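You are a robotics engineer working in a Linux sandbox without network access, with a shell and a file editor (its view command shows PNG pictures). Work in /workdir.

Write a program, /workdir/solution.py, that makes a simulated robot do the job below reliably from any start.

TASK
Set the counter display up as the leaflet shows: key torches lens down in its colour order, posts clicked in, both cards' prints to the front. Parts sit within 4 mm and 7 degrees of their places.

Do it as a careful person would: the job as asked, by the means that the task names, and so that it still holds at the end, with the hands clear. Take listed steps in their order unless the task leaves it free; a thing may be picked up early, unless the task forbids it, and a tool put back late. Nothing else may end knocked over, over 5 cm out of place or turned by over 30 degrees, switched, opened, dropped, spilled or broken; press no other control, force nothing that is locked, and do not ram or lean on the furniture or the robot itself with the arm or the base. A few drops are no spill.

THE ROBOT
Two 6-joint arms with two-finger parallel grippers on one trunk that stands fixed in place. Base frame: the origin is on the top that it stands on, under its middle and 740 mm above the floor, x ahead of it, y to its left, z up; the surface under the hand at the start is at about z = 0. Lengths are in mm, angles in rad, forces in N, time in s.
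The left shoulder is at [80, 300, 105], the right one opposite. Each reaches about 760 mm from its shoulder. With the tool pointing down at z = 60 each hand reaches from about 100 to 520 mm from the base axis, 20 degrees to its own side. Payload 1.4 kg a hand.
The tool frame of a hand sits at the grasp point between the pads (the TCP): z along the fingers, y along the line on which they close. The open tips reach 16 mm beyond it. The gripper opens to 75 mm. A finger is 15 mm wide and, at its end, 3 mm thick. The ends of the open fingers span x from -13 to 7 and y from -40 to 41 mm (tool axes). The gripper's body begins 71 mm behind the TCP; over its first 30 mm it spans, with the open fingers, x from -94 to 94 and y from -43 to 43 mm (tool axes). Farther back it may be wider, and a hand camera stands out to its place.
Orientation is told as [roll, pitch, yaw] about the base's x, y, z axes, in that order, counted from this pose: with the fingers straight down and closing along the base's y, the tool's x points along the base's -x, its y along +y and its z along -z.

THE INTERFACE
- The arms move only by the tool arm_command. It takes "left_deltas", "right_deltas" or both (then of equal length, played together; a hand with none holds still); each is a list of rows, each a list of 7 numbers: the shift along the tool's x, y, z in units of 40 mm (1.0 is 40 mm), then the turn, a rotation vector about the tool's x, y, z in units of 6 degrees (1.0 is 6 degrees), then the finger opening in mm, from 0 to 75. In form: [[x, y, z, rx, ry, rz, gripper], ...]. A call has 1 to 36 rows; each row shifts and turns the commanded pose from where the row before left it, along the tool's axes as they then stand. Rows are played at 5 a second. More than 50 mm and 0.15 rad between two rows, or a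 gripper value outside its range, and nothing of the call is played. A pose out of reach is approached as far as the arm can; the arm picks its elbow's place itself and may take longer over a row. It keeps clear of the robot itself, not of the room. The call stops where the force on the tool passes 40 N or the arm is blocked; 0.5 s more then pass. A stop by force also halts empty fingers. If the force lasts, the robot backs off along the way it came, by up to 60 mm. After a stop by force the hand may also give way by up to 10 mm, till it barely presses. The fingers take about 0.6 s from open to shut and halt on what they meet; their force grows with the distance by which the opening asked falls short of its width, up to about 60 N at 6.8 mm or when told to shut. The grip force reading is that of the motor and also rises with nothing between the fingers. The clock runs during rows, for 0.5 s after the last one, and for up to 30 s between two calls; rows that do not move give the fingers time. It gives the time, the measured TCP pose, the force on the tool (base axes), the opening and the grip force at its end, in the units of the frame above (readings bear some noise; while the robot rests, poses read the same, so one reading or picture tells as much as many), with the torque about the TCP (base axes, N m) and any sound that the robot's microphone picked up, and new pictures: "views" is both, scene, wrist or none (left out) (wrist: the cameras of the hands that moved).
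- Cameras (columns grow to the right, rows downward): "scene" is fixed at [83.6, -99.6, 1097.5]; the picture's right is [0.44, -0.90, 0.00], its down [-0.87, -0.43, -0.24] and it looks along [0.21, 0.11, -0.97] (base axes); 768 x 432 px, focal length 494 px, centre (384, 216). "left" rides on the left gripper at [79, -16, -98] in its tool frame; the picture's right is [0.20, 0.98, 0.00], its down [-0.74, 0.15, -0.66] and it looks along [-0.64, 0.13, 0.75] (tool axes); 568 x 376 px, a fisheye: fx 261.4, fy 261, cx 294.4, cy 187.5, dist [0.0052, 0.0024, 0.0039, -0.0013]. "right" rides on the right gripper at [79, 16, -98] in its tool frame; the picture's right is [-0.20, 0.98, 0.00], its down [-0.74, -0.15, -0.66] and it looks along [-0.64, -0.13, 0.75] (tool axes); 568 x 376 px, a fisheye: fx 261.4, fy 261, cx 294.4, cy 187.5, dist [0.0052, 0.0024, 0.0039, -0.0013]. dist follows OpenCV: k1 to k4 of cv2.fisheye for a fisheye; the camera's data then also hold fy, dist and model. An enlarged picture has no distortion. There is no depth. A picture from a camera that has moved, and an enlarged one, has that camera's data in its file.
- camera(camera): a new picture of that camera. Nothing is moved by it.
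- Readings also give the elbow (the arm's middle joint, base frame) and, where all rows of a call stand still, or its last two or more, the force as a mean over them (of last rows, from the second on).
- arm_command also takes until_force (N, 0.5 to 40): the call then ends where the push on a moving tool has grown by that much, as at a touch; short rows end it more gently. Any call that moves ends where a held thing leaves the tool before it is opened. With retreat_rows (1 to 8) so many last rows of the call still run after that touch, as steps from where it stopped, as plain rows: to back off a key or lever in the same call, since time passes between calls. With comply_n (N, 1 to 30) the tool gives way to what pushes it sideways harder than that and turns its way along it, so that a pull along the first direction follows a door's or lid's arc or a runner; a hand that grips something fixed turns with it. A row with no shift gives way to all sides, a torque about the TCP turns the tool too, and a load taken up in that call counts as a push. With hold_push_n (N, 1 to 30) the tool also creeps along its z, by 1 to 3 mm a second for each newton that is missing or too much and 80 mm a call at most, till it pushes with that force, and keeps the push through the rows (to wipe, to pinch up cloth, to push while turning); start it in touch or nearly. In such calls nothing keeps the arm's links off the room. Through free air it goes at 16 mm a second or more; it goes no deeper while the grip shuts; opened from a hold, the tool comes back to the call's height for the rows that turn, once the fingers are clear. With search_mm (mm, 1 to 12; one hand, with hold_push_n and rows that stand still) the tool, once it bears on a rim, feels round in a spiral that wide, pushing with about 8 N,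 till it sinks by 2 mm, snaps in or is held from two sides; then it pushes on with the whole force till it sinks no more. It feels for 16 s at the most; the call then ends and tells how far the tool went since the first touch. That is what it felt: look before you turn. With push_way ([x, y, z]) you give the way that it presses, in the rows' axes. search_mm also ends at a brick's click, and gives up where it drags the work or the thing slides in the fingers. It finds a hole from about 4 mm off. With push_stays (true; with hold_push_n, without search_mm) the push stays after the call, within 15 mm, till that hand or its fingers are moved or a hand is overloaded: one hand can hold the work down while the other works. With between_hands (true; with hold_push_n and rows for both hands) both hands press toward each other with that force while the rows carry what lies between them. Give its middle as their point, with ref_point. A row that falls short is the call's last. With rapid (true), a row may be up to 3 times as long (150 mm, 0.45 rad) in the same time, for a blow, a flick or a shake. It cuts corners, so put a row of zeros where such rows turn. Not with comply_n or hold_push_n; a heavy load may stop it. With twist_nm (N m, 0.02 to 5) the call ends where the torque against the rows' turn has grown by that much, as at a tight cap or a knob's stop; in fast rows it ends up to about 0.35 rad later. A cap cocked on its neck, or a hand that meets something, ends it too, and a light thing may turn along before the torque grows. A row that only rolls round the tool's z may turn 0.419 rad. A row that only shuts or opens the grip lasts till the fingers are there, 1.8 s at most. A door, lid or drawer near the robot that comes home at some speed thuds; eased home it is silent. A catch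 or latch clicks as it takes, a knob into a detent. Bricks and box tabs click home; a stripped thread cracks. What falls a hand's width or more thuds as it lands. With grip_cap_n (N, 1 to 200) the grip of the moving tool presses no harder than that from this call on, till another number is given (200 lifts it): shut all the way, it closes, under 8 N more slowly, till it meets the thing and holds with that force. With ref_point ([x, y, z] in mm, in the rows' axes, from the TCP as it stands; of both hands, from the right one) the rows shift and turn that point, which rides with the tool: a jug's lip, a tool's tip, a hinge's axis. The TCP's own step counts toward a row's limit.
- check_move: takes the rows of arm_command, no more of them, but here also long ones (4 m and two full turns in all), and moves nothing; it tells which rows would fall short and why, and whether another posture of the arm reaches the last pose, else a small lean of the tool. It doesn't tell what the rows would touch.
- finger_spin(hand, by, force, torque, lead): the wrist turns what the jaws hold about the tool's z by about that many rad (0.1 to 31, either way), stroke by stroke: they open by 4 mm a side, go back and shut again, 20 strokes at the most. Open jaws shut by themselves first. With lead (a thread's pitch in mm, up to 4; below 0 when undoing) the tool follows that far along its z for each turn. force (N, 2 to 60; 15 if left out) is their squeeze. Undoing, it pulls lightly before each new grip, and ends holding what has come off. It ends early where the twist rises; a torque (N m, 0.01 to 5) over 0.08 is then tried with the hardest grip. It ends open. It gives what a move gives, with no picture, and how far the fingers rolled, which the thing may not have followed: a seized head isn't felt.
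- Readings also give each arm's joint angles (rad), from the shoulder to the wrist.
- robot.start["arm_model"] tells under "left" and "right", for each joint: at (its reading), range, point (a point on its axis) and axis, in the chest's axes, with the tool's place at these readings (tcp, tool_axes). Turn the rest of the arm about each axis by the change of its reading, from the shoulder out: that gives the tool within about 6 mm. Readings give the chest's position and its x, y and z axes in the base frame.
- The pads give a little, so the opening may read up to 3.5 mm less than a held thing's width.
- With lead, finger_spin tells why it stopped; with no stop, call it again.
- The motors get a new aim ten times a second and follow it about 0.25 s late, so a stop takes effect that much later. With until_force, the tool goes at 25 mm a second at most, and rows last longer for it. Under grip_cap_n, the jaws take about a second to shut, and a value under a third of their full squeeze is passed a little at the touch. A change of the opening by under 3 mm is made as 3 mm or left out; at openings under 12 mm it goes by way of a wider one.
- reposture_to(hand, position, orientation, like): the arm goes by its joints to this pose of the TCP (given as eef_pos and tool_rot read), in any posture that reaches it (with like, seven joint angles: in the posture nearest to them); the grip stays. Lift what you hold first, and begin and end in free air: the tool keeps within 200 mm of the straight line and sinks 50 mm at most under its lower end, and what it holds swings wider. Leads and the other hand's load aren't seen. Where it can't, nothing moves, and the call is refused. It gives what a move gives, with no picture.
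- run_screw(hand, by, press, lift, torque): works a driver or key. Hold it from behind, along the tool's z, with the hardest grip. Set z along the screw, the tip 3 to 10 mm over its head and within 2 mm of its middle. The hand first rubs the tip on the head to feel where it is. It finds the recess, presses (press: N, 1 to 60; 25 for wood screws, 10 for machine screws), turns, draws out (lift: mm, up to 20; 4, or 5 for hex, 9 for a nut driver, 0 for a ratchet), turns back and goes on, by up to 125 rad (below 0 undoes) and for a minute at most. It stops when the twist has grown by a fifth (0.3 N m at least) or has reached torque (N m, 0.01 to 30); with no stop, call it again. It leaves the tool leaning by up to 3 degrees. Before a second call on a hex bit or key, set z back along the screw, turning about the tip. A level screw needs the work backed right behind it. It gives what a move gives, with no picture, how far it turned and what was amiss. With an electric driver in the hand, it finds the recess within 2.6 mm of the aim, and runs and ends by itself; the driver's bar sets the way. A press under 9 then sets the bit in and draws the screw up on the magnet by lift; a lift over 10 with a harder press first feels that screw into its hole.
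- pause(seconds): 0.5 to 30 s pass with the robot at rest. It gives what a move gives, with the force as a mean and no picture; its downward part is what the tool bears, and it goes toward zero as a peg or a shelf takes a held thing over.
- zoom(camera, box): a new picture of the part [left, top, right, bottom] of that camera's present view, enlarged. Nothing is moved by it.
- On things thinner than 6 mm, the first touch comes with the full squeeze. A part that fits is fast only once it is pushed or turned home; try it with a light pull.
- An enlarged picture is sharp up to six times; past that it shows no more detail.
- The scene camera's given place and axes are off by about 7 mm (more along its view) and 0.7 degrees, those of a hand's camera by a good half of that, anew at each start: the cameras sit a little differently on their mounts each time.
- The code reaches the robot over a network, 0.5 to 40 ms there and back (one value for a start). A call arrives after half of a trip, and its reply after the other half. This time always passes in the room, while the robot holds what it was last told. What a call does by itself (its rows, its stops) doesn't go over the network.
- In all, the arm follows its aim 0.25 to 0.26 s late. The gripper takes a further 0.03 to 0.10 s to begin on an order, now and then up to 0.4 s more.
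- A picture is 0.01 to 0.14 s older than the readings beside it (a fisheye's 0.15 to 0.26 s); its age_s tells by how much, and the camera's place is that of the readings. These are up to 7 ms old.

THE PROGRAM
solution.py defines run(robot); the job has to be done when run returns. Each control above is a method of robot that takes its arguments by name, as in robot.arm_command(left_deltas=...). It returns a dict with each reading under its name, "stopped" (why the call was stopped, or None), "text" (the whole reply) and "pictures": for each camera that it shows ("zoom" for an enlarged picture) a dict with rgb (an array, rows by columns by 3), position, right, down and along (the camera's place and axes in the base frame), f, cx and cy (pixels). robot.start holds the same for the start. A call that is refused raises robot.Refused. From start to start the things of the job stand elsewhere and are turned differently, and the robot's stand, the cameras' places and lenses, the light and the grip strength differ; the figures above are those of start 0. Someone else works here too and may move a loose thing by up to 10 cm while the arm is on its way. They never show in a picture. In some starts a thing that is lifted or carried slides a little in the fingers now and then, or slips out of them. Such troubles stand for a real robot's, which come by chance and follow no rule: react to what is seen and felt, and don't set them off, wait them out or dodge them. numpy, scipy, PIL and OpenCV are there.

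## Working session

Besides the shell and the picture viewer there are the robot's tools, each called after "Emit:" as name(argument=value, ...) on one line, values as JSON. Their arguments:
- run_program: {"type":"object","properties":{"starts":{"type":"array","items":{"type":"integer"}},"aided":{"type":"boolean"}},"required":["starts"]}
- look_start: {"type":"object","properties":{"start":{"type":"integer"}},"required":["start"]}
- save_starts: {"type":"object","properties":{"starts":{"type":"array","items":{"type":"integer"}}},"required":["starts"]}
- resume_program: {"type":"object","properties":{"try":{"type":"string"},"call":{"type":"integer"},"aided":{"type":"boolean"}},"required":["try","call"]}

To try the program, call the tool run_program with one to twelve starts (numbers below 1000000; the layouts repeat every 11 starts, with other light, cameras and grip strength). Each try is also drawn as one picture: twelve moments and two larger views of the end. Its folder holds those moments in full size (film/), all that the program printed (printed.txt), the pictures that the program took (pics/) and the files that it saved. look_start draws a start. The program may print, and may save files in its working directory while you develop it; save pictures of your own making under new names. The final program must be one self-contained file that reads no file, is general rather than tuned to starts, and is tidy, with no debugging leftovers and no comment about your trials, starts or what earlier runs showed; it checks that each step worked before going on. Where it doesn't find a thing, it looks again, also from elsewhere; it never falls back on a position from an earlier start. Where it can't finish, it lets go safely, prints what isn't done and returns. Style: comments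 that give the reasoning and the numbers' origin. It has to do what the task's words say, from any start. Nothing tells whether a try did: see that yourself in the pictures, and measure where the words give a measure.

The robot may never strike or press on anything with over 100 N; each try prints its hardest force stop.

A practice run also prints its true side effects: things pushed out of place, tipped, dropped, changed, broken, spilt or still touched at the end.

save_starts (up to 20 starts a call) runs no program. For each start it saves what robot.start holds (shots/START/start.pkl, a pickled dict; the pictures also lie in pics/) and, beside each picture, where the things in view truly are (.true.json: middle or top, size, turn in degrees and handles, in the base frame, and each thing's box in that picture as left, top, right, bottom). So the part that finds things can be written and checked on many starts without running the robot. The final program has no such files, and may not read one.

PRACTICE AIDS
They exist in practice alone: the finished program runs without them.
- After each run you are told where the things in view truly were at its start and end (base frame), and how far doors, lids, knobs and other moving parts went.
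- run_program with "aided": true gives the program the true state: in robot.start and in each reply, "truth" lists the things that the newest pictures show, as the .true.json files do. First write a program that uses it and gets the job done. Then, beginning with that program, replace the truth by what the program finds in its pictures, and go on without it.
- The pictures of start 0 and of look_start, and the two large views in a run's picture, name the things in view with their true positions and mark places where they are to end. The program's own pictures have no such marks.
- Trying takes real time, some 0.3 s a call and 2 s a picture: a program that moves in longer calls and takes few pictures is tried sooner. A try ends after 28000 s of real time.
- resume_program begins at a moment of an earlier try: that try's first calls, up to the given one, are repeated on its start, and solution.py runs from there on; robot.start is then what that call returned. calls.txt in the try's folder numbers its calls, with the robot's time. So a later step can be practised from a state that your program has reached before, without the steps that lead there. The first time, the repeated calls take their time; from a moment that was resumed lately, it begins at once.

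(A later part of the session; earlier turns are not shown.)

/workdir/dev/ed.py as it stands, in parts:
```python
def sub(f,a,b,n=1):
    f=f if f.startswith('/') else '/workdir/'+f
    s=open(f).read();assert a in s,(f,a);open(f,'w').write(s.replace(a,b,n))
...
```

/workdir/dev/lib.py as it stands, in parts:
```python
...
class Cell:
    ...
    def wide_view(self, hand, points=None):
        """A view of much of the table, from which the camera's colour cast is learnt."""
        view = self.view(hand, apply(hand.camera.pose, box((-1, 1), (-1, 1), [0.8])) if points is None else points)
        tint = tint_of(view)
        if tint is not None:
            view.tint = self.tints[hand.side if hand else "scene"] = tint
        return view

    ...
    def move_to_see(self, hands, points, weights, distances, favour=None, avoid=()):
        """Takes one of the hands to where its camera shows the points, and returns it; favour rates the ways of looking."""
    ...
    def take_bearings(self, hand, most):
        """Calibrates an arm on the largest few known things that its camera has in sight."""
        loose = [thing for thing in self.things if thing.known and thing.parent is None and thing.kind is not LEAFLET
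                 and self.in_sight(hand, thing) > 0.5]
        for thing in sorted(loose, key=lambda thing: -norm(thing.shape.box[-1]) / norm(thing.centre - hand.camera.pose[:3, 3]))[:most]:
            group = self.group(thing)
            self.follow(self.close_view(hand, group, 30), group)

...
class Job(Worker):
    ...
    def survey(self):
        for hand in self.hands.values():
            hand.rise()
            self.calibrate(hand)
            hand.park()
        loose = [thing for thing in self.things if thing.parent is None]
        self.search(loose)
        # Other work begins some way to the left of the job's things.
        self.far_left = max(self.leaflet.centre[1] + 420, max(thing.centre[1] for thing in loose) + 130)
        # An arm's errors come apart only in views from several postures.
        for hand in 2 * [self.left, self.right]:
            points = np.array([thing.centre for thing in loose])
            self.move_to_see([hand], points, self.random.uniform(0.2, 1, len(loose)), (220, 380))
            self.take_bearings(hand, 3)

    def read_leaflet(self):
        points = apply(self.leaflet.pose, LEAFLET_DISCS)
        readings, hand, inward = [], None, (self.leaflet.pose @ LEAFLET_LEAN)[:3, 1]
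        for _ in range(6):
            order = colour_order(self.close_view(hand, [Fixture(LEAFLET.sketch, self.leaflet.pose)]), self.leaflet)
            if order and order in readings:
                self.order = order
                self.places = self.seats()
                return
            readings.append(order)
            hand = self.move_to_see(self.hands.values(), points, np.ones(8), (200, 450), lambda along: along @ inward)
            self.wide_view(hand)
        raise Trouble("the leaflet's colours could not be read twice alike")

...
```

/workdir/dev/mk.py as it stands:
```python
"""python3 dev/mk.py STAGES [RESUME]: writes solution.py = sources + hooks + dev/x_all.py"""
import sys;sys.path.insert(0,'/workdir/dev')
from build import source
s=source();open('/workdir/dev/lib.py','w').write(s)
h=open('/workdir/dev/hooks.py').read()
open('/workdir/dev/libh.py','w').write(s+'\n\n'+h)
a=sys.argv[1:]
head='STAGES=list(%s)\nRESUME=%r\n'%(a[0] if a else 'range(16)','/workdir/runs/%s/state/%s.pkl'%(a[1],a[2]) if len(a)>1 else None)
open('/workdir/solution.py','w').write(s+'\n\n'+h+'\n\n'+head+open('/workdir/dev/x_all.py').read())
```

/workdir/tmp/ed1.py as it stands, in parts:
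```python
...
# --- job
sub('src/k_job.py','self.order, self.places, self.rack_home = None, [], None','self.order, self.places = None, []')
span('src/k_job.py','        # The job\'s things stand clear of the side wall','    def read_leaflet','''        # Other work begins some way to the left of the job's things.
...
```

```bash
cd /workdir && cat src/g_hand.py src/h_cell.py
```

```text
# ----------------------------------------------------------------------------
# Moving a hand
# ----------------------------------------------------------------------------
def pose_in(reply, side):
    T = shift(*reply[side + "_eef_pos"])
    T[:3, :3] = Rotation.from_euler("xyz", reply[side + "_tool_rot"]).as_matrix()
    return T @ POINTING_DOWN


def camera_in(picture):
    T = shift(*picture["position"])
    T[:3, :3] = Rotation.from_matrix(np.array([picture["right"], picture["down"], picture["along"]]).T).as_matrix()
    return T


def straight(A, B, pace, swing=0.12):
    """Poses from A to B, at most pace mm and swing rad apart."""
    distance, angle = apart(A, B)
    n = int(np.ceil(max(distance / pace, angle / swing, 1)))
    return [between(A, B, (k + 1) / n) for k in range(n)]


def released(width):
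    """The opening that lets go: 4 mm a side, less for a card, which has the torches close behind it."""
    return np.minimum(width + np.minimum(width + 2, 8), 75)


class Hand(Arm):
    """An arm with its controls. It keeps the commanded pose, since rows count from there."""

    # A joint comes to rest this far behind its command (rad); measured on stairs of small steps.
    FRICTION = np.array([0.002, 0.0035, 0.002, 0.004, 0.0045, 0.0045])
    # The joints' springs (N m/rad), from the torques read while pressing.
    STIFFNESS = np.array([80, 80, 80, 10, 10, 10])
    # Points whose travel stands for that of the whole hand.
    OUTLIERS = np.array([(0, 0, 0), (90, 0, -100), (-90, 0, -100), (-44, 0, -200)], float)

    def __init__(self, cell, side, start):
        foot = np.add(start["chest position"], start["arm_model"][side]["point"][0])
        super().__init__(cell.belief, side, shift(*foot[:2].round()))
        self.cell, self.aim, self.ordered = cell, pose_in(start, side), 75.0
        self.droop, self.held_width, self.failures = np.zeros(6), 0.0, 0
        # Drawn back and raised, the left arm also turned away from the work.
        self.rest = np.array([0.5 if side == "left" else 0.0, -0.65, 1.8, 1.25, 0, 0])
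        self.take(start)

    def take(self, reply):
        self.read(pose_in(reply, self.side))
        self.opening = reply[self.side + "_gripper_width"]

    def bodies(self):
        """What the cameras see of the arm; the fingers come first."""
        fingers = [Fixture(shape, shift(y=side * self.opening / 2), self) for side, shape in zip((1, -1), FINGER_SHAPES)]
        return fingers + [Fixture(shape, np.eye(4), self) for shape in (WRIST_SHAPE, CAMERA_SHAPES[self.side])] + [
            Fixture(shape, self.frames()[k]) for k, shape in LINK_SHAPES.items()]

    def load(self):
        return () if self.held is None else apply(self.held.local, self.held.kind.points)

    def grasp(self):
        """The present hold, told like one of a kind's grasps."""
        return inv(self.held.local), self.held_width, released(self.held_width), 0.0

    def emptied(self):
        return self.opening < max(self.held_width - 8, 0.4 * self.held_width)

    def command(self, poses, opening=None, **options):
        """Plays poses, given as the motors read them. Returns the last reply."""
        self.ordered = self.ordered if opening is None else float(np.clip(opening, 0, 75))
        for first in range(0, len(poses), 36):
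            part = poses[first:first + 36]
            steps = [to_vector(inv(a) @ b) for a, b in zip([self.aim] + part, part)]
            rows = [[*map(float, d[:3] / 40), *map(float, d[3:] / (6 * DEG)), self.ordered] for d in steps]
            reply = self.cell.call("arm_command", **{self.side + "_deltas": rows}, **options)
            short = "out of reach" in reply["text"]
            # After a stop, a row that fell short or a call that feels its way, the command is where the tool is.
            gave = reply["stopped"] or short or "hold_push_n" in options
            self.aim = self.reading(self.q) if gave else part[-1]
            if self.held is not None and self.emptied():
                raise Trouble(f"the {self.held.name} has left the {self.side} hand")
            if short or (reply["stopped"] and "until_force" not in options):
                raise Trouble(f"the {self.side} arm stopped short: {reply['stopped'] or 'out of reach'}")
        return reply

    def jaws(self, opening, squeeze=200):
        """Opens to that width, or shuts with that force."""
        self.command([self.aim] * 2, opening, grip_cap_n=squeeze)

    def aim_at(self, pose):
        """The command under which the tool comes to rest at this true pose, and the posture there."""
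        q = self.posture(pose)
        if leeway(q) < -0.02:
            raise NoWay(f"the {self.side} arm cannot reach a pose")
        lead = self.droop + self.FRICTION * np.tanh((q - self.q) / 0.004)
        return self.reading(np.clip(q + lead, LOWEST, HIGHEST)), q

    def glide(self, pose, pace=20.0, free=True, **options):
        """Goes straight to a true pose. In free air, what it misses by goes into the next aim."""
        aim, q = self.aim_at(pose)
        reply = self.command(straight(self.aim, aim, pace), **options)
        if free:
            self.droop = np.clip(self.droop + 0.6 * (q - self.q), -0.06, 0.06)
        return reply

    def pressing(self, q, point, force):
        """The command under which the hand, in the postures q, presses straight down at a point: each joint is
        told just so far beyond. A command that merely lay lower would also push sideways, enough to tip the display."""
        levers = [np.cross(T[..., :3, joint[1]], point - T[..., :3, 3])[..., 2] for T, joint in zip(self.frames_at(q), JOINTS)]
        return q - force * np.stack(levers, -1) / 1000 / self.STIFFNESS

    def strength(self, q, point):
        """The hardest such push (N). The robot takes an arm for blocked that is some 140 mm or 0.5 rad behind its command."""
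        forces = np.arange(2, 47, 4)
        aims = np.array([self.pressing(q, point, force) for force in forces])
        lag = inv(self.reading(q)) @ self.reading(aims)
        able = (norm(lag[..., :3, 3], axis=-1) < 135) & (np.trace(lag, axis1=-2, axis2=-1) > 2 + 2 * np.cos(0.5)) & (leeway(aims) > -0.03)
        return forces[np.maximum(able.cumprod(0).sum(0) - 1, 0)]

    def press(self, q, point, force):
        aim = self.reading(np.clip(self.pressing(q, point, force) + self.droop, LOWEST, HIGHEST))
        self.command(straight(self.aim, aim, 8) + [aim] * 2)

    def trace(self, postures):
        """Goes slowly through postures that lie close together."""
        poses = [self.aim]
        for pose in self.reading(np.clip(postures + self.droop, LOWEST, HIGHEST)):
            poses += straight(poses[-1], pose, 15, 0.08)
        self.command(poses[1:])

    def settle(self, pose, near, point=(0, 0, 0), axis=Z, tries=5):
        """Goes to a pose till a point of the tool is that near to its place, and twice as near across an axis."""
        for _ in range(tries):
            miss = apply(self.pose, point) - apply(pose, point)
            along = miss @ axis
            if norm(miss - along * axis) < near and abs(along) < 2 * near and apart(self.pose, pose)[1] < 0.015 * near:
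                return
            self.glide(pose)

    def strides(self, a, b):
        """How far the hand goes (mm) between postures."""
        points = [apply(joint_frames(q)[6], self.OUTLIERS) for q in (a, b)]
        return norm(points[0] - points[1], axis=-1).max(-1)

    def route(self, goal, obstacles, opening, margin=18.0):
        """Postures from here to the goal that keep the margin: the shortest way over a net of trial postures."""
        ends, load = np.array([self.q, goal]), self.load()
        at_ends = self.clearance(ends, obstacles, opening, load=load)

        def spare(q):
            # Close to an end the way needs little more room than the end itself has.
            needed = np.min([0.8 * min(gap, 1.25 * gap) - 1 + 0.2 * self.strides(q, end) for gap, end in zip(at_ends, ends)], 0)
            return np.minimum(self.clearance(q, obstacles, opening, load=load) - np.minimum(needed, margin),
                              leeway(q) - min(leeway(ends).min() - 0.01, 0.03))

        def leg(a, b):
            return np.linspace(a, b, 3 + int(np.abs(b - a) @ (500, 500, 400, 250, 200, 100) / 20))

        if spare(leg(*ends)).min() > 0:
            return ends
        random, tools = self.cell.random, self.frames_at(ends)[6]
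        raised = [moved(T, way * d) for T in tools for way in (Z, -T[:3, 2]) for d in (15, 35, 60, 100, 150)]
        raised = self.posture(np.array(raised))
        for count in (40, 100, 250):
            along = np.clip(random.uniform(-0.3, 1.3, (6 * count, 1)), 0, 1)
            nodes = ends[0] + along * (goal - ends[0]) + random.normal(size=(6 * count, 6)) * random.uniform(0.05, 0.6, (6 * count, 1))
            nodes = np.vstack([raised, nodes])
            nodes = nodes[leeway(nodes) > 0.02]
            nodes = np.vstack([ends, nodes[spare(nodes) > 0][:count]])
            lengths = norm((nodes[:, None] - nodes) * (1, 1, 1, 0.7, 0.7, 0.4), axis=2) + 0.05
            clear = set()
            for _ in range(4 * count):
                total, before = dijkstra(lengths, indices=0, return_predecessors=True)
                if not np.isfinite(total[1]):
                    break
                way = [1]
                while way[0]:
                    way.insert(0, before[way[0]])
                for a, b in zip(way, way[1:]):
                    if (a, b) not in clear and spare(leg(nodes[a], nodes[b])).min() <= 0:
                        lengths[a, b] = lengths[b, a] = np.inf
                        break
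                    clear.add((a, b))
                else:
                    return nodes[way]
        raise NoWay(f"no free way for the {self.side} arm")

    def make_room(self, postures, opening):
        """Parks the other arm if it is idle and in the way of these postures."""
        other = self.cell.other(self)
        if other.held is None and np.abs(other.q - other.rest).max() > 0.1:
            if self.clearance(postures, Obstacles(other.blocks(), -np.inf), opening, load=self.load()).min() < 30:
                other.park()

    def travel(self, goal, opening=None):
        """Goes to a posture round all that is known, more slowly where there is little room."""
        widest = max(opening or 0, self.opening)
        if goal is not self.rest:
            self.make_room(np.linspace(self.q, goal, 20), widest)
        obstacles = self.cell.obstacles(self, transit=True)
        way, poses = self.route(goal, obstacles, widest), []
        for a, b in zip(way, way[1:]):
            q = np.linspace(a, b, 60)
            tools = self.reading(q)
            pace = np.clip(self.clearance(q[1:], obstacles, widest, load=self.load()) + 10, 15, 45)
            swing = Rotation.from_matrix(np.swapaxes(tools[1:, :3, :3], 1, 2) @ tools[:-1, :3, :3]).magnitude()
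            rows = np.maximum.reduce([self.strides(q[1:], q[:-1]) / pace, swing / 0.13, np.full(59, np.abs(b - a).max() / 59 / 0.16)])
            rows = np.r_[0, np.cumsum(rows)] + 1e-9 * np.arange(60)
            # Half a row at each end of a leg eases the start and keeps the late arm from cutting the corner.
            at = np.linspace(0, rows[-1], 2 * int(np.ceil(rows[-1])) + 1)
            t = np.interp(np.r_[at[1::2], rows[-1]], rows, np.linspace(0, 1, 60))
            poses += list(self.reading(a + t[:, None] * (b - a)))
        self.command(straight(self.aim, poses[0], 20) + poses[1:], opening)
        self.droop = np.clip(goal - self.q - self.FRICTION * np.tanh((goal - way[-2]) / 0.004), -0.06, 0.06) * 0.7

    def park(self):
        self.travel(self.rest)

    def rise(self):
        """From the start straight up over the posts' height; the wrist gets that high only when it leans."""
        self.glide(shift(*self.pose[:2, 3], 210) @ turn(z=self.q[0]) @ turn(y=-20 * DEG) @ POINTING_DOWN)

    def way_out(self, tool, opening):
        """The freest straight way (a vector) on which the open fingers come to a grasp or leave it."""
        self.make_room(self.posture(tool[None]), opening)
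        obstacles, back = self.cell.obstacles(self), tool[:3, :3] @ FINGER_BACK
        # Straight back or up is best; else any way will do that keeps the fingers in their planes.
        ways = [back, Z, -tool[:3, 2], unit(Z - tool[:3, 2])] + [(tool @ turn(y=a * DEG))[:3, 2] for a in range(0, 360, 30)]
        options = []
        for (k, way), length in itertools.product(enumerate(ways), (28, 50)):
            q = self.posture(moved(tool, np.outer(np.linspace(0.15, 1, 7), way * length)))
            spare = leeway(q).min()
            if spare > min(0.01, leeway(self.posture(tool))):
                gaps = self.clearance(q, obstacles, opening, True)
                worth = min(gaps.min(), 3) * 2 + min(gaps[-1], 10) / 2 + min(gaps[-1], 25) / 8 + min(spare, 0.1) * 30 + length / 25
                options.append((worth - 1.5 * (k > 3), way * length))
        worth, way = max(options, key=lambda option: option[0], default=(-np.inf, None))
        if worth < -20:
            raise NoWay(f"the {self.side} arm has no way in or out")
        return way

    def back_out(self):
        """Draws the open fingers back, farther if they are still beside something."""
        for _ in range(3):
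            self.glide(moved(self.pose, self.way_out(self.pose, self.opening)), pace=10)
            if self.clearance(self.q[None], self.cell.obstacles(self), self.opening, True)[0] > 6:
                return
# ----------------------------------------------------------------------------
# The work place: what stands where, and looking at it
# ----------------------------------------------------------------------------
# Each picture of a hand's camera seems to be taken from a slightly different place, since no shape is exact.
# With that in the belief, a picture tells mainly how the things in it lie to each other.
PICTURE_ERROR = spread(0.5, 0.7, 0.1, 0.1)


class Cell:
    def __init__(self, robot):
        self.robot, self.belief, self.random = robot, Belief(), np.random.default_rng(0)
        self.hands = {side: Hand(self, side, robot.start) for side in ("left", "right")}
        self.left, self.right = self.hands.values()
        self.lenses = robot.start["pictures"]
        self.scene_camera = Frame(self.belief, camera_in(self.lenses["scene"]), spread(7, 12, 0.7, 0.7))
        for side, hand in self.hands.items():
            hand.camera = Frame(self.belief, inv(hand.aim) @ camera_in(self.lenses[side]), spread(4, 4, 0.5, 0.5), hand)
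        for hand in self.hands.values():
            hand.lens = Frame(self.belief, np.eye(4), PICTURE_ERROR, hand.camera)
        self.things, self.lost, self.origins, self.tints, self.snapped, self.stirred = [], {}, {}, {}, False, False
        # The room's side wall can be as near as 180 mm to the right arm, but the hand starts clear of it.
        self.side_wall, self.far_left = min(-440, self.right.pose[1, 3] - 120), None
< truncated lines 269-287 >
...right else self.right

    def group(self, thing):
        """The thing, and all that stands on it."""
        return [thing] + [other for other in self.things if other is not thing and other.found and other.rides_on(thing)]

    def lose(self, thing):
        """Till the thing is found again, the hands keep over all places within 100 mm of where it was."""
        points = np.vstack([apply(member.pose, member.shape.box) for member in self.group(thing)])
        reach, top = norm(points[:, :2] - thing.centre[:2], axis=1).max() + 100, np.ptp(points[:, 2])
        self.lost[thing] = (shift(*thing.centre[:2], top / 2), np.array([reach, reach, top / 2, reach]))
        thing.put(thing.pose, NUDGED, NUDGED)
        thing.found = False

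    def fixed_blocks(self):
        """The pole between the arms with its foot and head, the arms' feet, and the walls (the back one 680 mm off or more)."""
        blocks = [block((-60, 38), (-40, 40), (0, 1000), 40), block((-66, 66), (-66, 66), (0, 50), 66),
                  block((-300, 60), (-110, 110), (430, 1000)), block((680, 900), (-1500, 1500), (0, 1500)),
                  block((-500, 900), (self.side_wall - 200, self.side_wall), (0, 1500))]
        for hand in self.hands.values():
            blocks += placed(hand.local, [block((-38, 38), (-102, 102), (0, 8)), block((-40, 40), (-40, 40), (0, 70), 40)])
        if self.far_left is None:
            # Till they are found, the rack's posts and the leaflet may stand anywhere in these two zones.
            return blocks + [block((300, 700), (-900, 1200), (0, 165)), block((500, 700), (-900, 1200), (0, 290))]
        # Beyond the job's things lies other work: low parts, and a leaflet of its own behind them.
        return blocks + [block((100, 700), (self.far_left, 1500), (0, 60)), block((460, 700), (self.far_left, 1500), (0, 290))]

    def thing_blocks(self, without=()):
        return [b for thing in self.things if thing.known and not any(thing.rides_on(w) for w in without)
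                for b in thing.blocks()] + [zone for thing, zone in self.lost.items() if not thing.found]

    def obstacles(self, hand, transit=False, more=()):
        """All that a hand may meet. On its way it keeps over the height of a lying part, which may have moved."""
        return Obstacles(self.fixed_blocks() + self.thing_blocks([hand]) + self.other(hand).blocks() + list(more), 35 if transit else 0)

    def bodies(self):
        return [thing for thing in self.things if thing.known] + self.left.bodies() + self.right.bodies()

    def view(self, hand, points):
        """An enlarged picture of these points from a hand's camera, or with None from the scene camera."""
        camera, name = (hand.camera, hand.side) if hand else (self.scene_camera, "scene")
        lens, c = self.lenses[name], apply(inv(camera.pose), points)
        size = np.array(lens["rgb"].shape[1::-1])
        off_axis = np.arctan2(norm(c[:, :2], axis=1), c[:, 2])
        # The fisheye's radius is its angle to within 1 %. Beyond 50 degrees a flat picture is stretched too much.
        radius = np.minimum(off_axis, 50 * DEG) if hand else np.tan(np.minimum(off_axis, 60 * DEG))
        uv = unit(c[:, :2]) * radius[:, None] * lens["f"] + [lens["cx"], lens["cy"]]
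        low, high = uv.min(0).clip(0, size), uv.max(0).clip(0, size)
        half = np.maximum((high - low) / 2 + 6, 32)
        middle = (low + high) / 2
        corners = np.r_[(middle - half).clip(0, size - 40), (middle + half).clip(40, size)]
        # A picture is up to 0.26 s old, and the arm ends its move as much later than its last row.
        if self.stirred:
            time.sleep(0.4)
        picture = self.call("zoom", camera=name, box=[int(v) for v in corners])["pictures"]["zoom"]
        if hand:
            # The picture tells where the camera was read, and so where the arm had crept to by then.
            hand.read(camera_in(picture) @ inv(camera.home))
            self.belief.fade(hand.lens.part, 0.0, np.diag(PICTURE_ERROR ** 2))
        return View(picture, hand.lens if hand else camera, self.bodies(), self.tints.get(name, 0.0))

    def close_view(self, hand, things, margin=12):
        points = np.vstack([apply(thing.pose, thing.shape.box) for thing in things])
        return self.view(hand, (points[:, None] + margin * np.vstack([np.eye(3), -np.eye(3)])).reshape(-1, 3))

    def wide_view(self, hand, points=None):
        """A view of much of the table, from which the camera's colour cast is learnt."""
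        view = self.view(hand, apply(hand.camera.pose, box((-1, 1), (-1, 1), [0.8])) if points is None else points)
        tint = tint_of(view)
        if tint is not None:
            view.tint = self.tints[hand.side if hand else "scene"] = tint
        return view

    def calibrate(self, hand):
        """Finds how the camera truly sits on the hand, from the hand's own fingers."""
        reading = pose_in(self.call("pause", seconds=0.5), hand.side)
        picture = self.call("zoom", camera=hand.side, box=[150, 100, 430, 376])["pictures"]["zoom"]
        hand.camera.home = inv(reading) @ camera_in(picture)
        view = View(picture, hand.camera, hand.bodies())
        fit = Fit(view, view.scene[:2], self.belief.P).seek()
        if fit.match > GOOD_MATCH:
            fit.accept()
        return fit.match > GOOD_MATCH

    def follow(self, view, things):
        """Corrects the belief about a thing, and others that stand on it, by a view. Tells whether they are there."""
        first, fits = things[0], []
        # The arm that holds it, or else the one that looks, may be off too, unless this view has just shown it true.
        arms = [hand for hand in self.hands.values() if first.rides_on(hand) != view.camera.rides_on(hand)
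                and (first.rides_on(hand) or not view.anchored)]
        # It is sought ever farther off; a farther place has to fit clearly better.
        for slack, enough in ((0, 0.86), (1, 0.8), (3, 0)):
            P = self.belief.P.copy()
            P[first.part, first.part] += slack ** 2 * first.slack
            for arm in arms:
                arm.doubt(P, slack)
            fit = Fit(view, things, P).seek(4 if slack else 2)
            fits.append((fit.worth - 0.05 * len(fits), fit))
            if fit.worth > enough - 0.1 * first.shape.smooth:
                break
        fit = max(fits, key=lambda fit: fit[0])[1]
        # A smooth thing has only its outline, for which other edges may pass, so its colour has to show too.
        if fit.match < GOOD_MATCH or fit.surprise > 40 or (first.shape.smooth and colour_match(fit) < 0.25):
            return False
        fit.accept()
        view.anchored = True
        return True

    def viewpoints(self, hand, points, weights, distances, favour, avoid):
        """Free postures that show many of the points, the best first, each with its worth."""
        n, random = 8000, self.random
        along = unit(random.normal(size=(n, 3)) - 0.8 * Z)
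        eyes = points[random.choice(len(points), n, p=weights / weights.sum())] - along * random.uniform(*distances, (n, 1))
        cameras = from_axes(unit(np.cross(along, random.normal(size=(n, 3)))), along, eyes)
        # The fingers fill the picture's lower part, so the camera aims 10 degrees beyond the points.
        cameras = cameras @ turn(x=-10 * DEG)
        q = hand.posture(cameras @ inv(hand.camera.local))
        keep = leeway(q) > 0.08
        q, cameras, along = q[keep], cameras[keep], along[keep]
        seen = apply(inv(cameras), points)
        inside = (np.abs(seen[..., :2]).max(2) < 0.6 * seen[..., 2]) & (norm(seen, axis=2) < 1.5 * distances[1])
        liking = (1 - 0.08 * norm(q - hand.q, axis=1)) * (1 if favour is None else favour(along))
        best, obstacles = [], self.obstacles(hand, True, avoid)
        for some in np.array_split(np.argsort(-(inside @ weights) * liking), 8):
            if len(some) and len(best) < 25:
                best += list(some[hand.clearance(q[some], obstacles, hand.opening, load=hand.load()) > 25])
        scene = [thing for thing in self.things if thing.known and not thing.rides_on(hand)] + self.other(hand).bodies()
        result = []
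        for k in best[:25]:
            tool = cameras[k] @ inv(hand.camera.local)
            eye = Eye(Fixture(None, cameras[k]), 300, 0)
            own = [Fixture(body.shape, tool @ body.local) for body in hand.bodies()[:3]]
            shows = inside[k] & (eye.cast(eye.pixels(points), scene + own)[0] > seen[k, :, 2] - 30)
            result.append((shows @ weights * liking[k], q[k]))
        return sorted(result, key=lambda r: -r[0])

    def move_to_see(self, hands, points, weights, distances, favour=None, avoid=()):
        """Takes one of the hands to where its camera shows the points, and returns it; favour rates the ways of looking."""
        options = [(*option, hand) for hand in hands for option in self.viewpoints(hand, points, weights, distances, favour, avoid)[:3]]
        for worth, q, hand in sorted(options, key=lambda option: -option[0]):
            if worth > 0:
                try:
                    hand.travel(q)
                    return hand
                except NoWay:
                    continue
        raise NoWay("no free place to look from")

    def in_sight(self, hand, thing):
        """The share of the thing that a hand's camera, or the scene camera, should have before it, unhidden."""
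        eye, points = Eye(hand.camera if hand else self.scene_camera, 300, 0), apply(thing.pose, thing.kind.points)
        seen = apply(inv(eye.camera.pose), points)
        depth = eye.cast(eye.pixels(points), [body for body in self.bodies() if body not in self.group(thing)])[0]
        return np.mean((np.abs(seen[:, :2]).max(1) < 0.8 * seen[:, 2]) & (depth > seen[:, 2] - 15))

    def discover(self, hand, view, things):
        """Seeks in a wide view those of the things that are not known, and looks closer at the likeliest spots."""
        pixels = pixel_grid((0, 0), view.size - 1, 2)
        colours = new_colours(view, pixels, ())
        missing = {thing.kind: thing for thing in things if not thing.known}
        spots = [(*resting_poses(view, self.group(thing), spot, 18)[0][:2], kind)
                 for kind, thing in missing.items() for spot in blobs(view, kind, colours, pixels)[:8]]
        # The leaflet comes first, since its drawings resemble the parts; else the best match gets a spot.
        for score, pose, kind in sorted(spots, key=lambda spot: -spot[0] - (spot[2] is LEAFLET)):
            thing = next((thing for thing in things if thing.kind is kind and not thing.known), None)
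            spot = apply(pose, kind.sketch.centre)
            known = [other for other in self.things if other.known]
            if thing is None or score < 0.25 or view.cast(view.pixels([spot]), known)[1][0] >= 0:
                continue
            there = [Fixture(member.kind.sketch, pose @ inv(thing.pose) @ member.pose) for member in self.group(thing)]
            # From above, one step nearly passes for the other, so both are tried.
            rivals = [other for other in things if not other.known and (other is thing or {kind, other.kind} == {LOW_STEP, TALL_STEP})]
            recognise(self.close_view(hand, there, 25), [self.group(other) for other in rivals], spot)

    def take_bearings(self, hand, most):
        """Calibrates an arm on the largest few known things that its camera has in sight."""
        loose = [thing for thing in self.things if thing.known and thing.parent is None and thing.kind is not LEAFLET
                 and self.in_sight(hand, thing) > 0.5]
        for thing in sorted(loose, key=lambda thing: -norm(thing.shape.box[-1]) / norm(thing.centre - hand.camera.pose[:3, 3]))[:most]:
            group = self.group(thing)
            self.follow(self.close_view(hand, group, 30), group)

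    def uncover(self, points, weights):
        """Turns the free arms so that they hide as little as they can of the points from the scene camera."""
        eye = self.scene_camera.pose[:3, 3]
        for hand in [hand for hand in self.hands.values() if hand.held is None]:
            q = np.array([hand.q] + [(swing, lean, *hand.rest[2:]) for swing in np.arange(-1.2, 1.3, 0.3) for lean in (-0.65, -0.3, 0)])
            frames = hand.frames_at(q)
            centres = np.concatenate([hand.link_centres(frames), apply(frames[6], hand.OUTLIERS)], 1)
            hidden = (norm(np.cross(centres[:, :, None] - eye, unit(points - eye)), axis=3) < 80).any(1) @ weights
            hidden[1:] += 0.05 * weights.sum() + np.where(hand.clearance(q[1:], self.obstacles(hand, True), hand.opening) > 25, 0, np.inf)
            if hidden.argmin():
                hand.travel(q[hidden.argmin()])

    def search(self, things):
        """Finds things by the scene camera and the free hands' cameras in turn, each time looking where none has yet."""
        points = box(np.arange(20, 640, 40), np.arange(TABLE_TOP[0, 1] + 70, self.far_left or 720, 40), [10])
        weights = np.full(len(points), 0.01 if self.far_left else 1.0)
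        for thing in things:
            if thing in self.lost:
                weights += np.exp(-(norm(points - self.lost[thing][0][:3, 3], axis=1) / 110) ** 2)
        for attempt in range(21):
            missing = [thing for thing in things if not thing.known]
            if not missing:
                return
            try:
                if attempt % 3 == 0 or attempt == 1:
                    self.uncover(points, weights)
                    hand, zones = None, [box((0, 620), (y - 300, y + 300), (0, 100)) for y in (-400, 50, 500)]
                else:
                    hand, zones = self.move_to_see([hand for hand in self.hands.values() if hand.held is None], points, weights, (260, 480)), [None]
                    self.take_bearings(hand, 2)
            except NoWay:
                weights = np.sqrt(weights)
                continue
            shown = np.zeros(len(points), bool)
            for zone in zones:
                view = self.wide_view(hand, zone)
                self.discover(hand, view, missing)
                pixels = view.pixels(points)
                shown |= view.holds(pixels, 30) & (view.cast(pixels, view.scene)[1] < 0)
            # A thing is made out only where all of it shows, so the rim of a hidden patch counts as hidden.
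            shown = np.array([shown[norm(points - point, axis=1) < 60].all() for point in points])
            weights[shown] *= 0.2
            if self.far_left is None:
                # The job's things stand clear of the side wall, the rack by 310 mm or more.
                self.side_wall = min([self.side_wall] + [thing.centre[1] - (310 if thing.kind is RACK else 180) for thing in things if thing.known])
        if not all(thing.known for thing in things):
            raise Trouble("not found: " + ", ".join(thing.name for thing in things if not thing.known))
```

```bash
cd /workdir && cat dev/ed.py && sed -n 18,45p src/h_cell.py && cat dev/x_all.py && cat dev/sum.py
```

```text
def sub(f,a,b,n=1):
    f=f if f.startswith('/') else '/workdir/'+f
    s=open(f).read();assert a in s,(f,a);open(f,'w').write(s.replace(a,b,n))
def span(f,a,b,new):
    """replace from the start of a up to the start of b (None: the end)"""
    f=f if f.startswith('/') else '/workdir/'+f
    s=open(f).read();i=s.index(a);j=len(s) if b is None else s.index(b,i);open(f,'w').write(s[:i]+new+s[j:])
        for hand in self.hands.values():
            hand.lens = Frame(self.belief, np.eye(4), PICTURE_ERROR, hand.camera)
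        self.things, self.lost, self.origins, self.tints, self.snapped, self.stirred = [], {}, {}, {}, False, False
        # The room's side wall can be as near as 180 mm to the right arm, but the hand starts clear of it.
        self.side_wall, self.far_left = min(-440, self.right.pose[1, 3] - 120), None

    def add(self, kind):
        self.things.append(Thing(self.belief, kind))
        return self.things[-1]

    def call(self, control, **arguments):
        try:
            reply = getattr(self.robot, control)(**arguments)
        except self.robot.Refused as refusal:
            raise Trouble(f"{control} was refused: {refusal}") from refusal
        for hand in self.hands.values():
            if control != "zoom":
                hand.take(reply)
        self.stirred = control == "arm_command"
        self.snapped |= any("heard" in line and ("snap" in line or "click" in line) for line in reply.get("text", "").splitlines())
        return reply

    def other(self, hand):
        return self.left if hand is self.right else self.right

    def group(self, thing):
        """The thing, and all that stands on it."""
        return [thing] + [other for other in self.things if other is not thing and other.found and other.rides_on(thing)]
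_run=run
_init=Job.__init__
def _job_init(s,r): _init(s,r);Dev.cell=s
Job.__init__=_job_init
traced(Job,['survey','read_leaflet','place_base','complete','draw_rack_near','return_rack','withdraw']);traced(Worker,['look_over','put_all_down']);traced(Cell,['lose'])
def dump():
    for t in Dev.cell.things: note(t.name,t.known,brief(t.pose),versus(t))
_pb=Job.place_base
def _place_base(s):
    note(s.order);dump();save();note('STATE',Dev.calls);_pb(s);save();note('STATE',Dev.calls)
Job.place_base=_place_base
def run(robot):
    w=Wrapped(robot)
    try:
        if RESUME:
            c=restore(w,RESUME)
            if not any(t.seat and t.parent is not c.rack for t in c.things) and not any(h.held for h in c.hands.values()): c.place_base()
            for k in STAGES: c.fill(*c.places[k])
            if STAGES[-1]==15: c.complete(c.places);c.return_rack();c.withdraw();print(c.undone(c.places))
        else: _run(w)
    except Exception: note(traceback.format_exc());print('exception')
    finally:
        dump();save('end')
        c=Dev.cell
        print('real %.0f s;'%(time.time()-Dev.t0),'misses',' '.join('%.1f/%.0f'%(s.miss(p)[0],s.miss(p)[1]/DEG) for s,ps in c.places for p in ps if p.seat is s))
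"""sum.py RUN [start]: the troubles of a batch, or with a start the plan steps too"""
import sys,re,glob,os
run=sys.argv[1]
for d in sorted(glob.glob('/workdir/runs/%s_start%s'%(run,sys.argv[2] if len(sys.argv)>2 else '*')),key=lambda d:int(d.split('start')[1])):
    if not os.path.exists(d+'/log.txt'): continue
    L=open(d+'/log.txt').read().split('\n');out=[];last=None;done=[];cur=''
    for i,l in enumerate(L):
        m=re.match(r'\[(\d+) c(\d+) (\d+)s\] (.*)',l)
        if not m:
            if 'Error' in l: out.append(l)
            continue
        n,c,t,s=m.groups();k=None
        if s.startswith('PLAN'): cur=' '.join(s.split(' cost')[0].split()[1:]);k=s.split(' at ')[0] if len(sys.argv)>2 else None
        if 'TROUBLE' in s and not (i and 'TROUBLE' in L[i-1]): k='TR '+s.split('TROUBLE ')[1]
        elif 'lower False' in s: k='lowerF '+cur
        elif '>>' in s and 'snap' not in s: k=s.strip()[:150]
        elif s.startswith('> lose') or s.startswith('> clear_away') or s.startswith('> move rack'): k=s[2:]
        if k:
            if k==last: out[-1]+=',%s'%n
            else: out.append('%s @L%d v%s'%(k,i+1,n))
            last=k
    print('==',d.split('/')[-1],'views',n,'calls',c,t,'s unseen',sum('UNSEEN' in l for l in L),'steps',sum('] PLAN' in l for l in L),'|',open(d+'/printed.txt').read().strip().split('\n')[-2][:100] if os.path.exists(d+'/printed.txt') else '')
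    for o in out[:int(os.environ.get('N',14))]: print('   ',o[:200])
    if len(out)>int(os.environ.get('N',14)): print('    ...',len(out))
```

```bash
cd /workdir && python3 - <<'E'
import sys;sys.path.insert(0,'dev')
from ed import *
sub('src/k_job.py','''            self.move_to_see([hand], points, self.random.uniform(0.2, 1, len(loose)), (220, 380))
            self.take_bearings(hand, 3)
''','''            with contextlib.suppress(NoWay):
                self.move_to_see([hand], points, self.random.uniform(0.2, 1, len(loose)), (220, 380))
                self.take_bearings(hand, 3)
''')
sub('src/k_job.py','''            hand = self.move_to_see(self.hands.values(), points, np.ones(8), (200, 450), lambda along: along @ inward)
            self.wide_view(hand)
''','''            with contextlib.suppress(NoWay):
                hand = self.move_to_see(self.hands.values(), points, np.ones(8), (200, 450), lambda along: along @ inward)
                self.wide_view(hand)
''')
E
python3 dev/mk.py && python3 -c "import runpy;runpy.run_path('solution.py')" && python3 -m pyflakes dev/lib.py 2>/dev/null | head; rm -rf runs/00* runs/01* runs/020* runs/021* runs/022* runs/023*
```

```text
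(no output)
```

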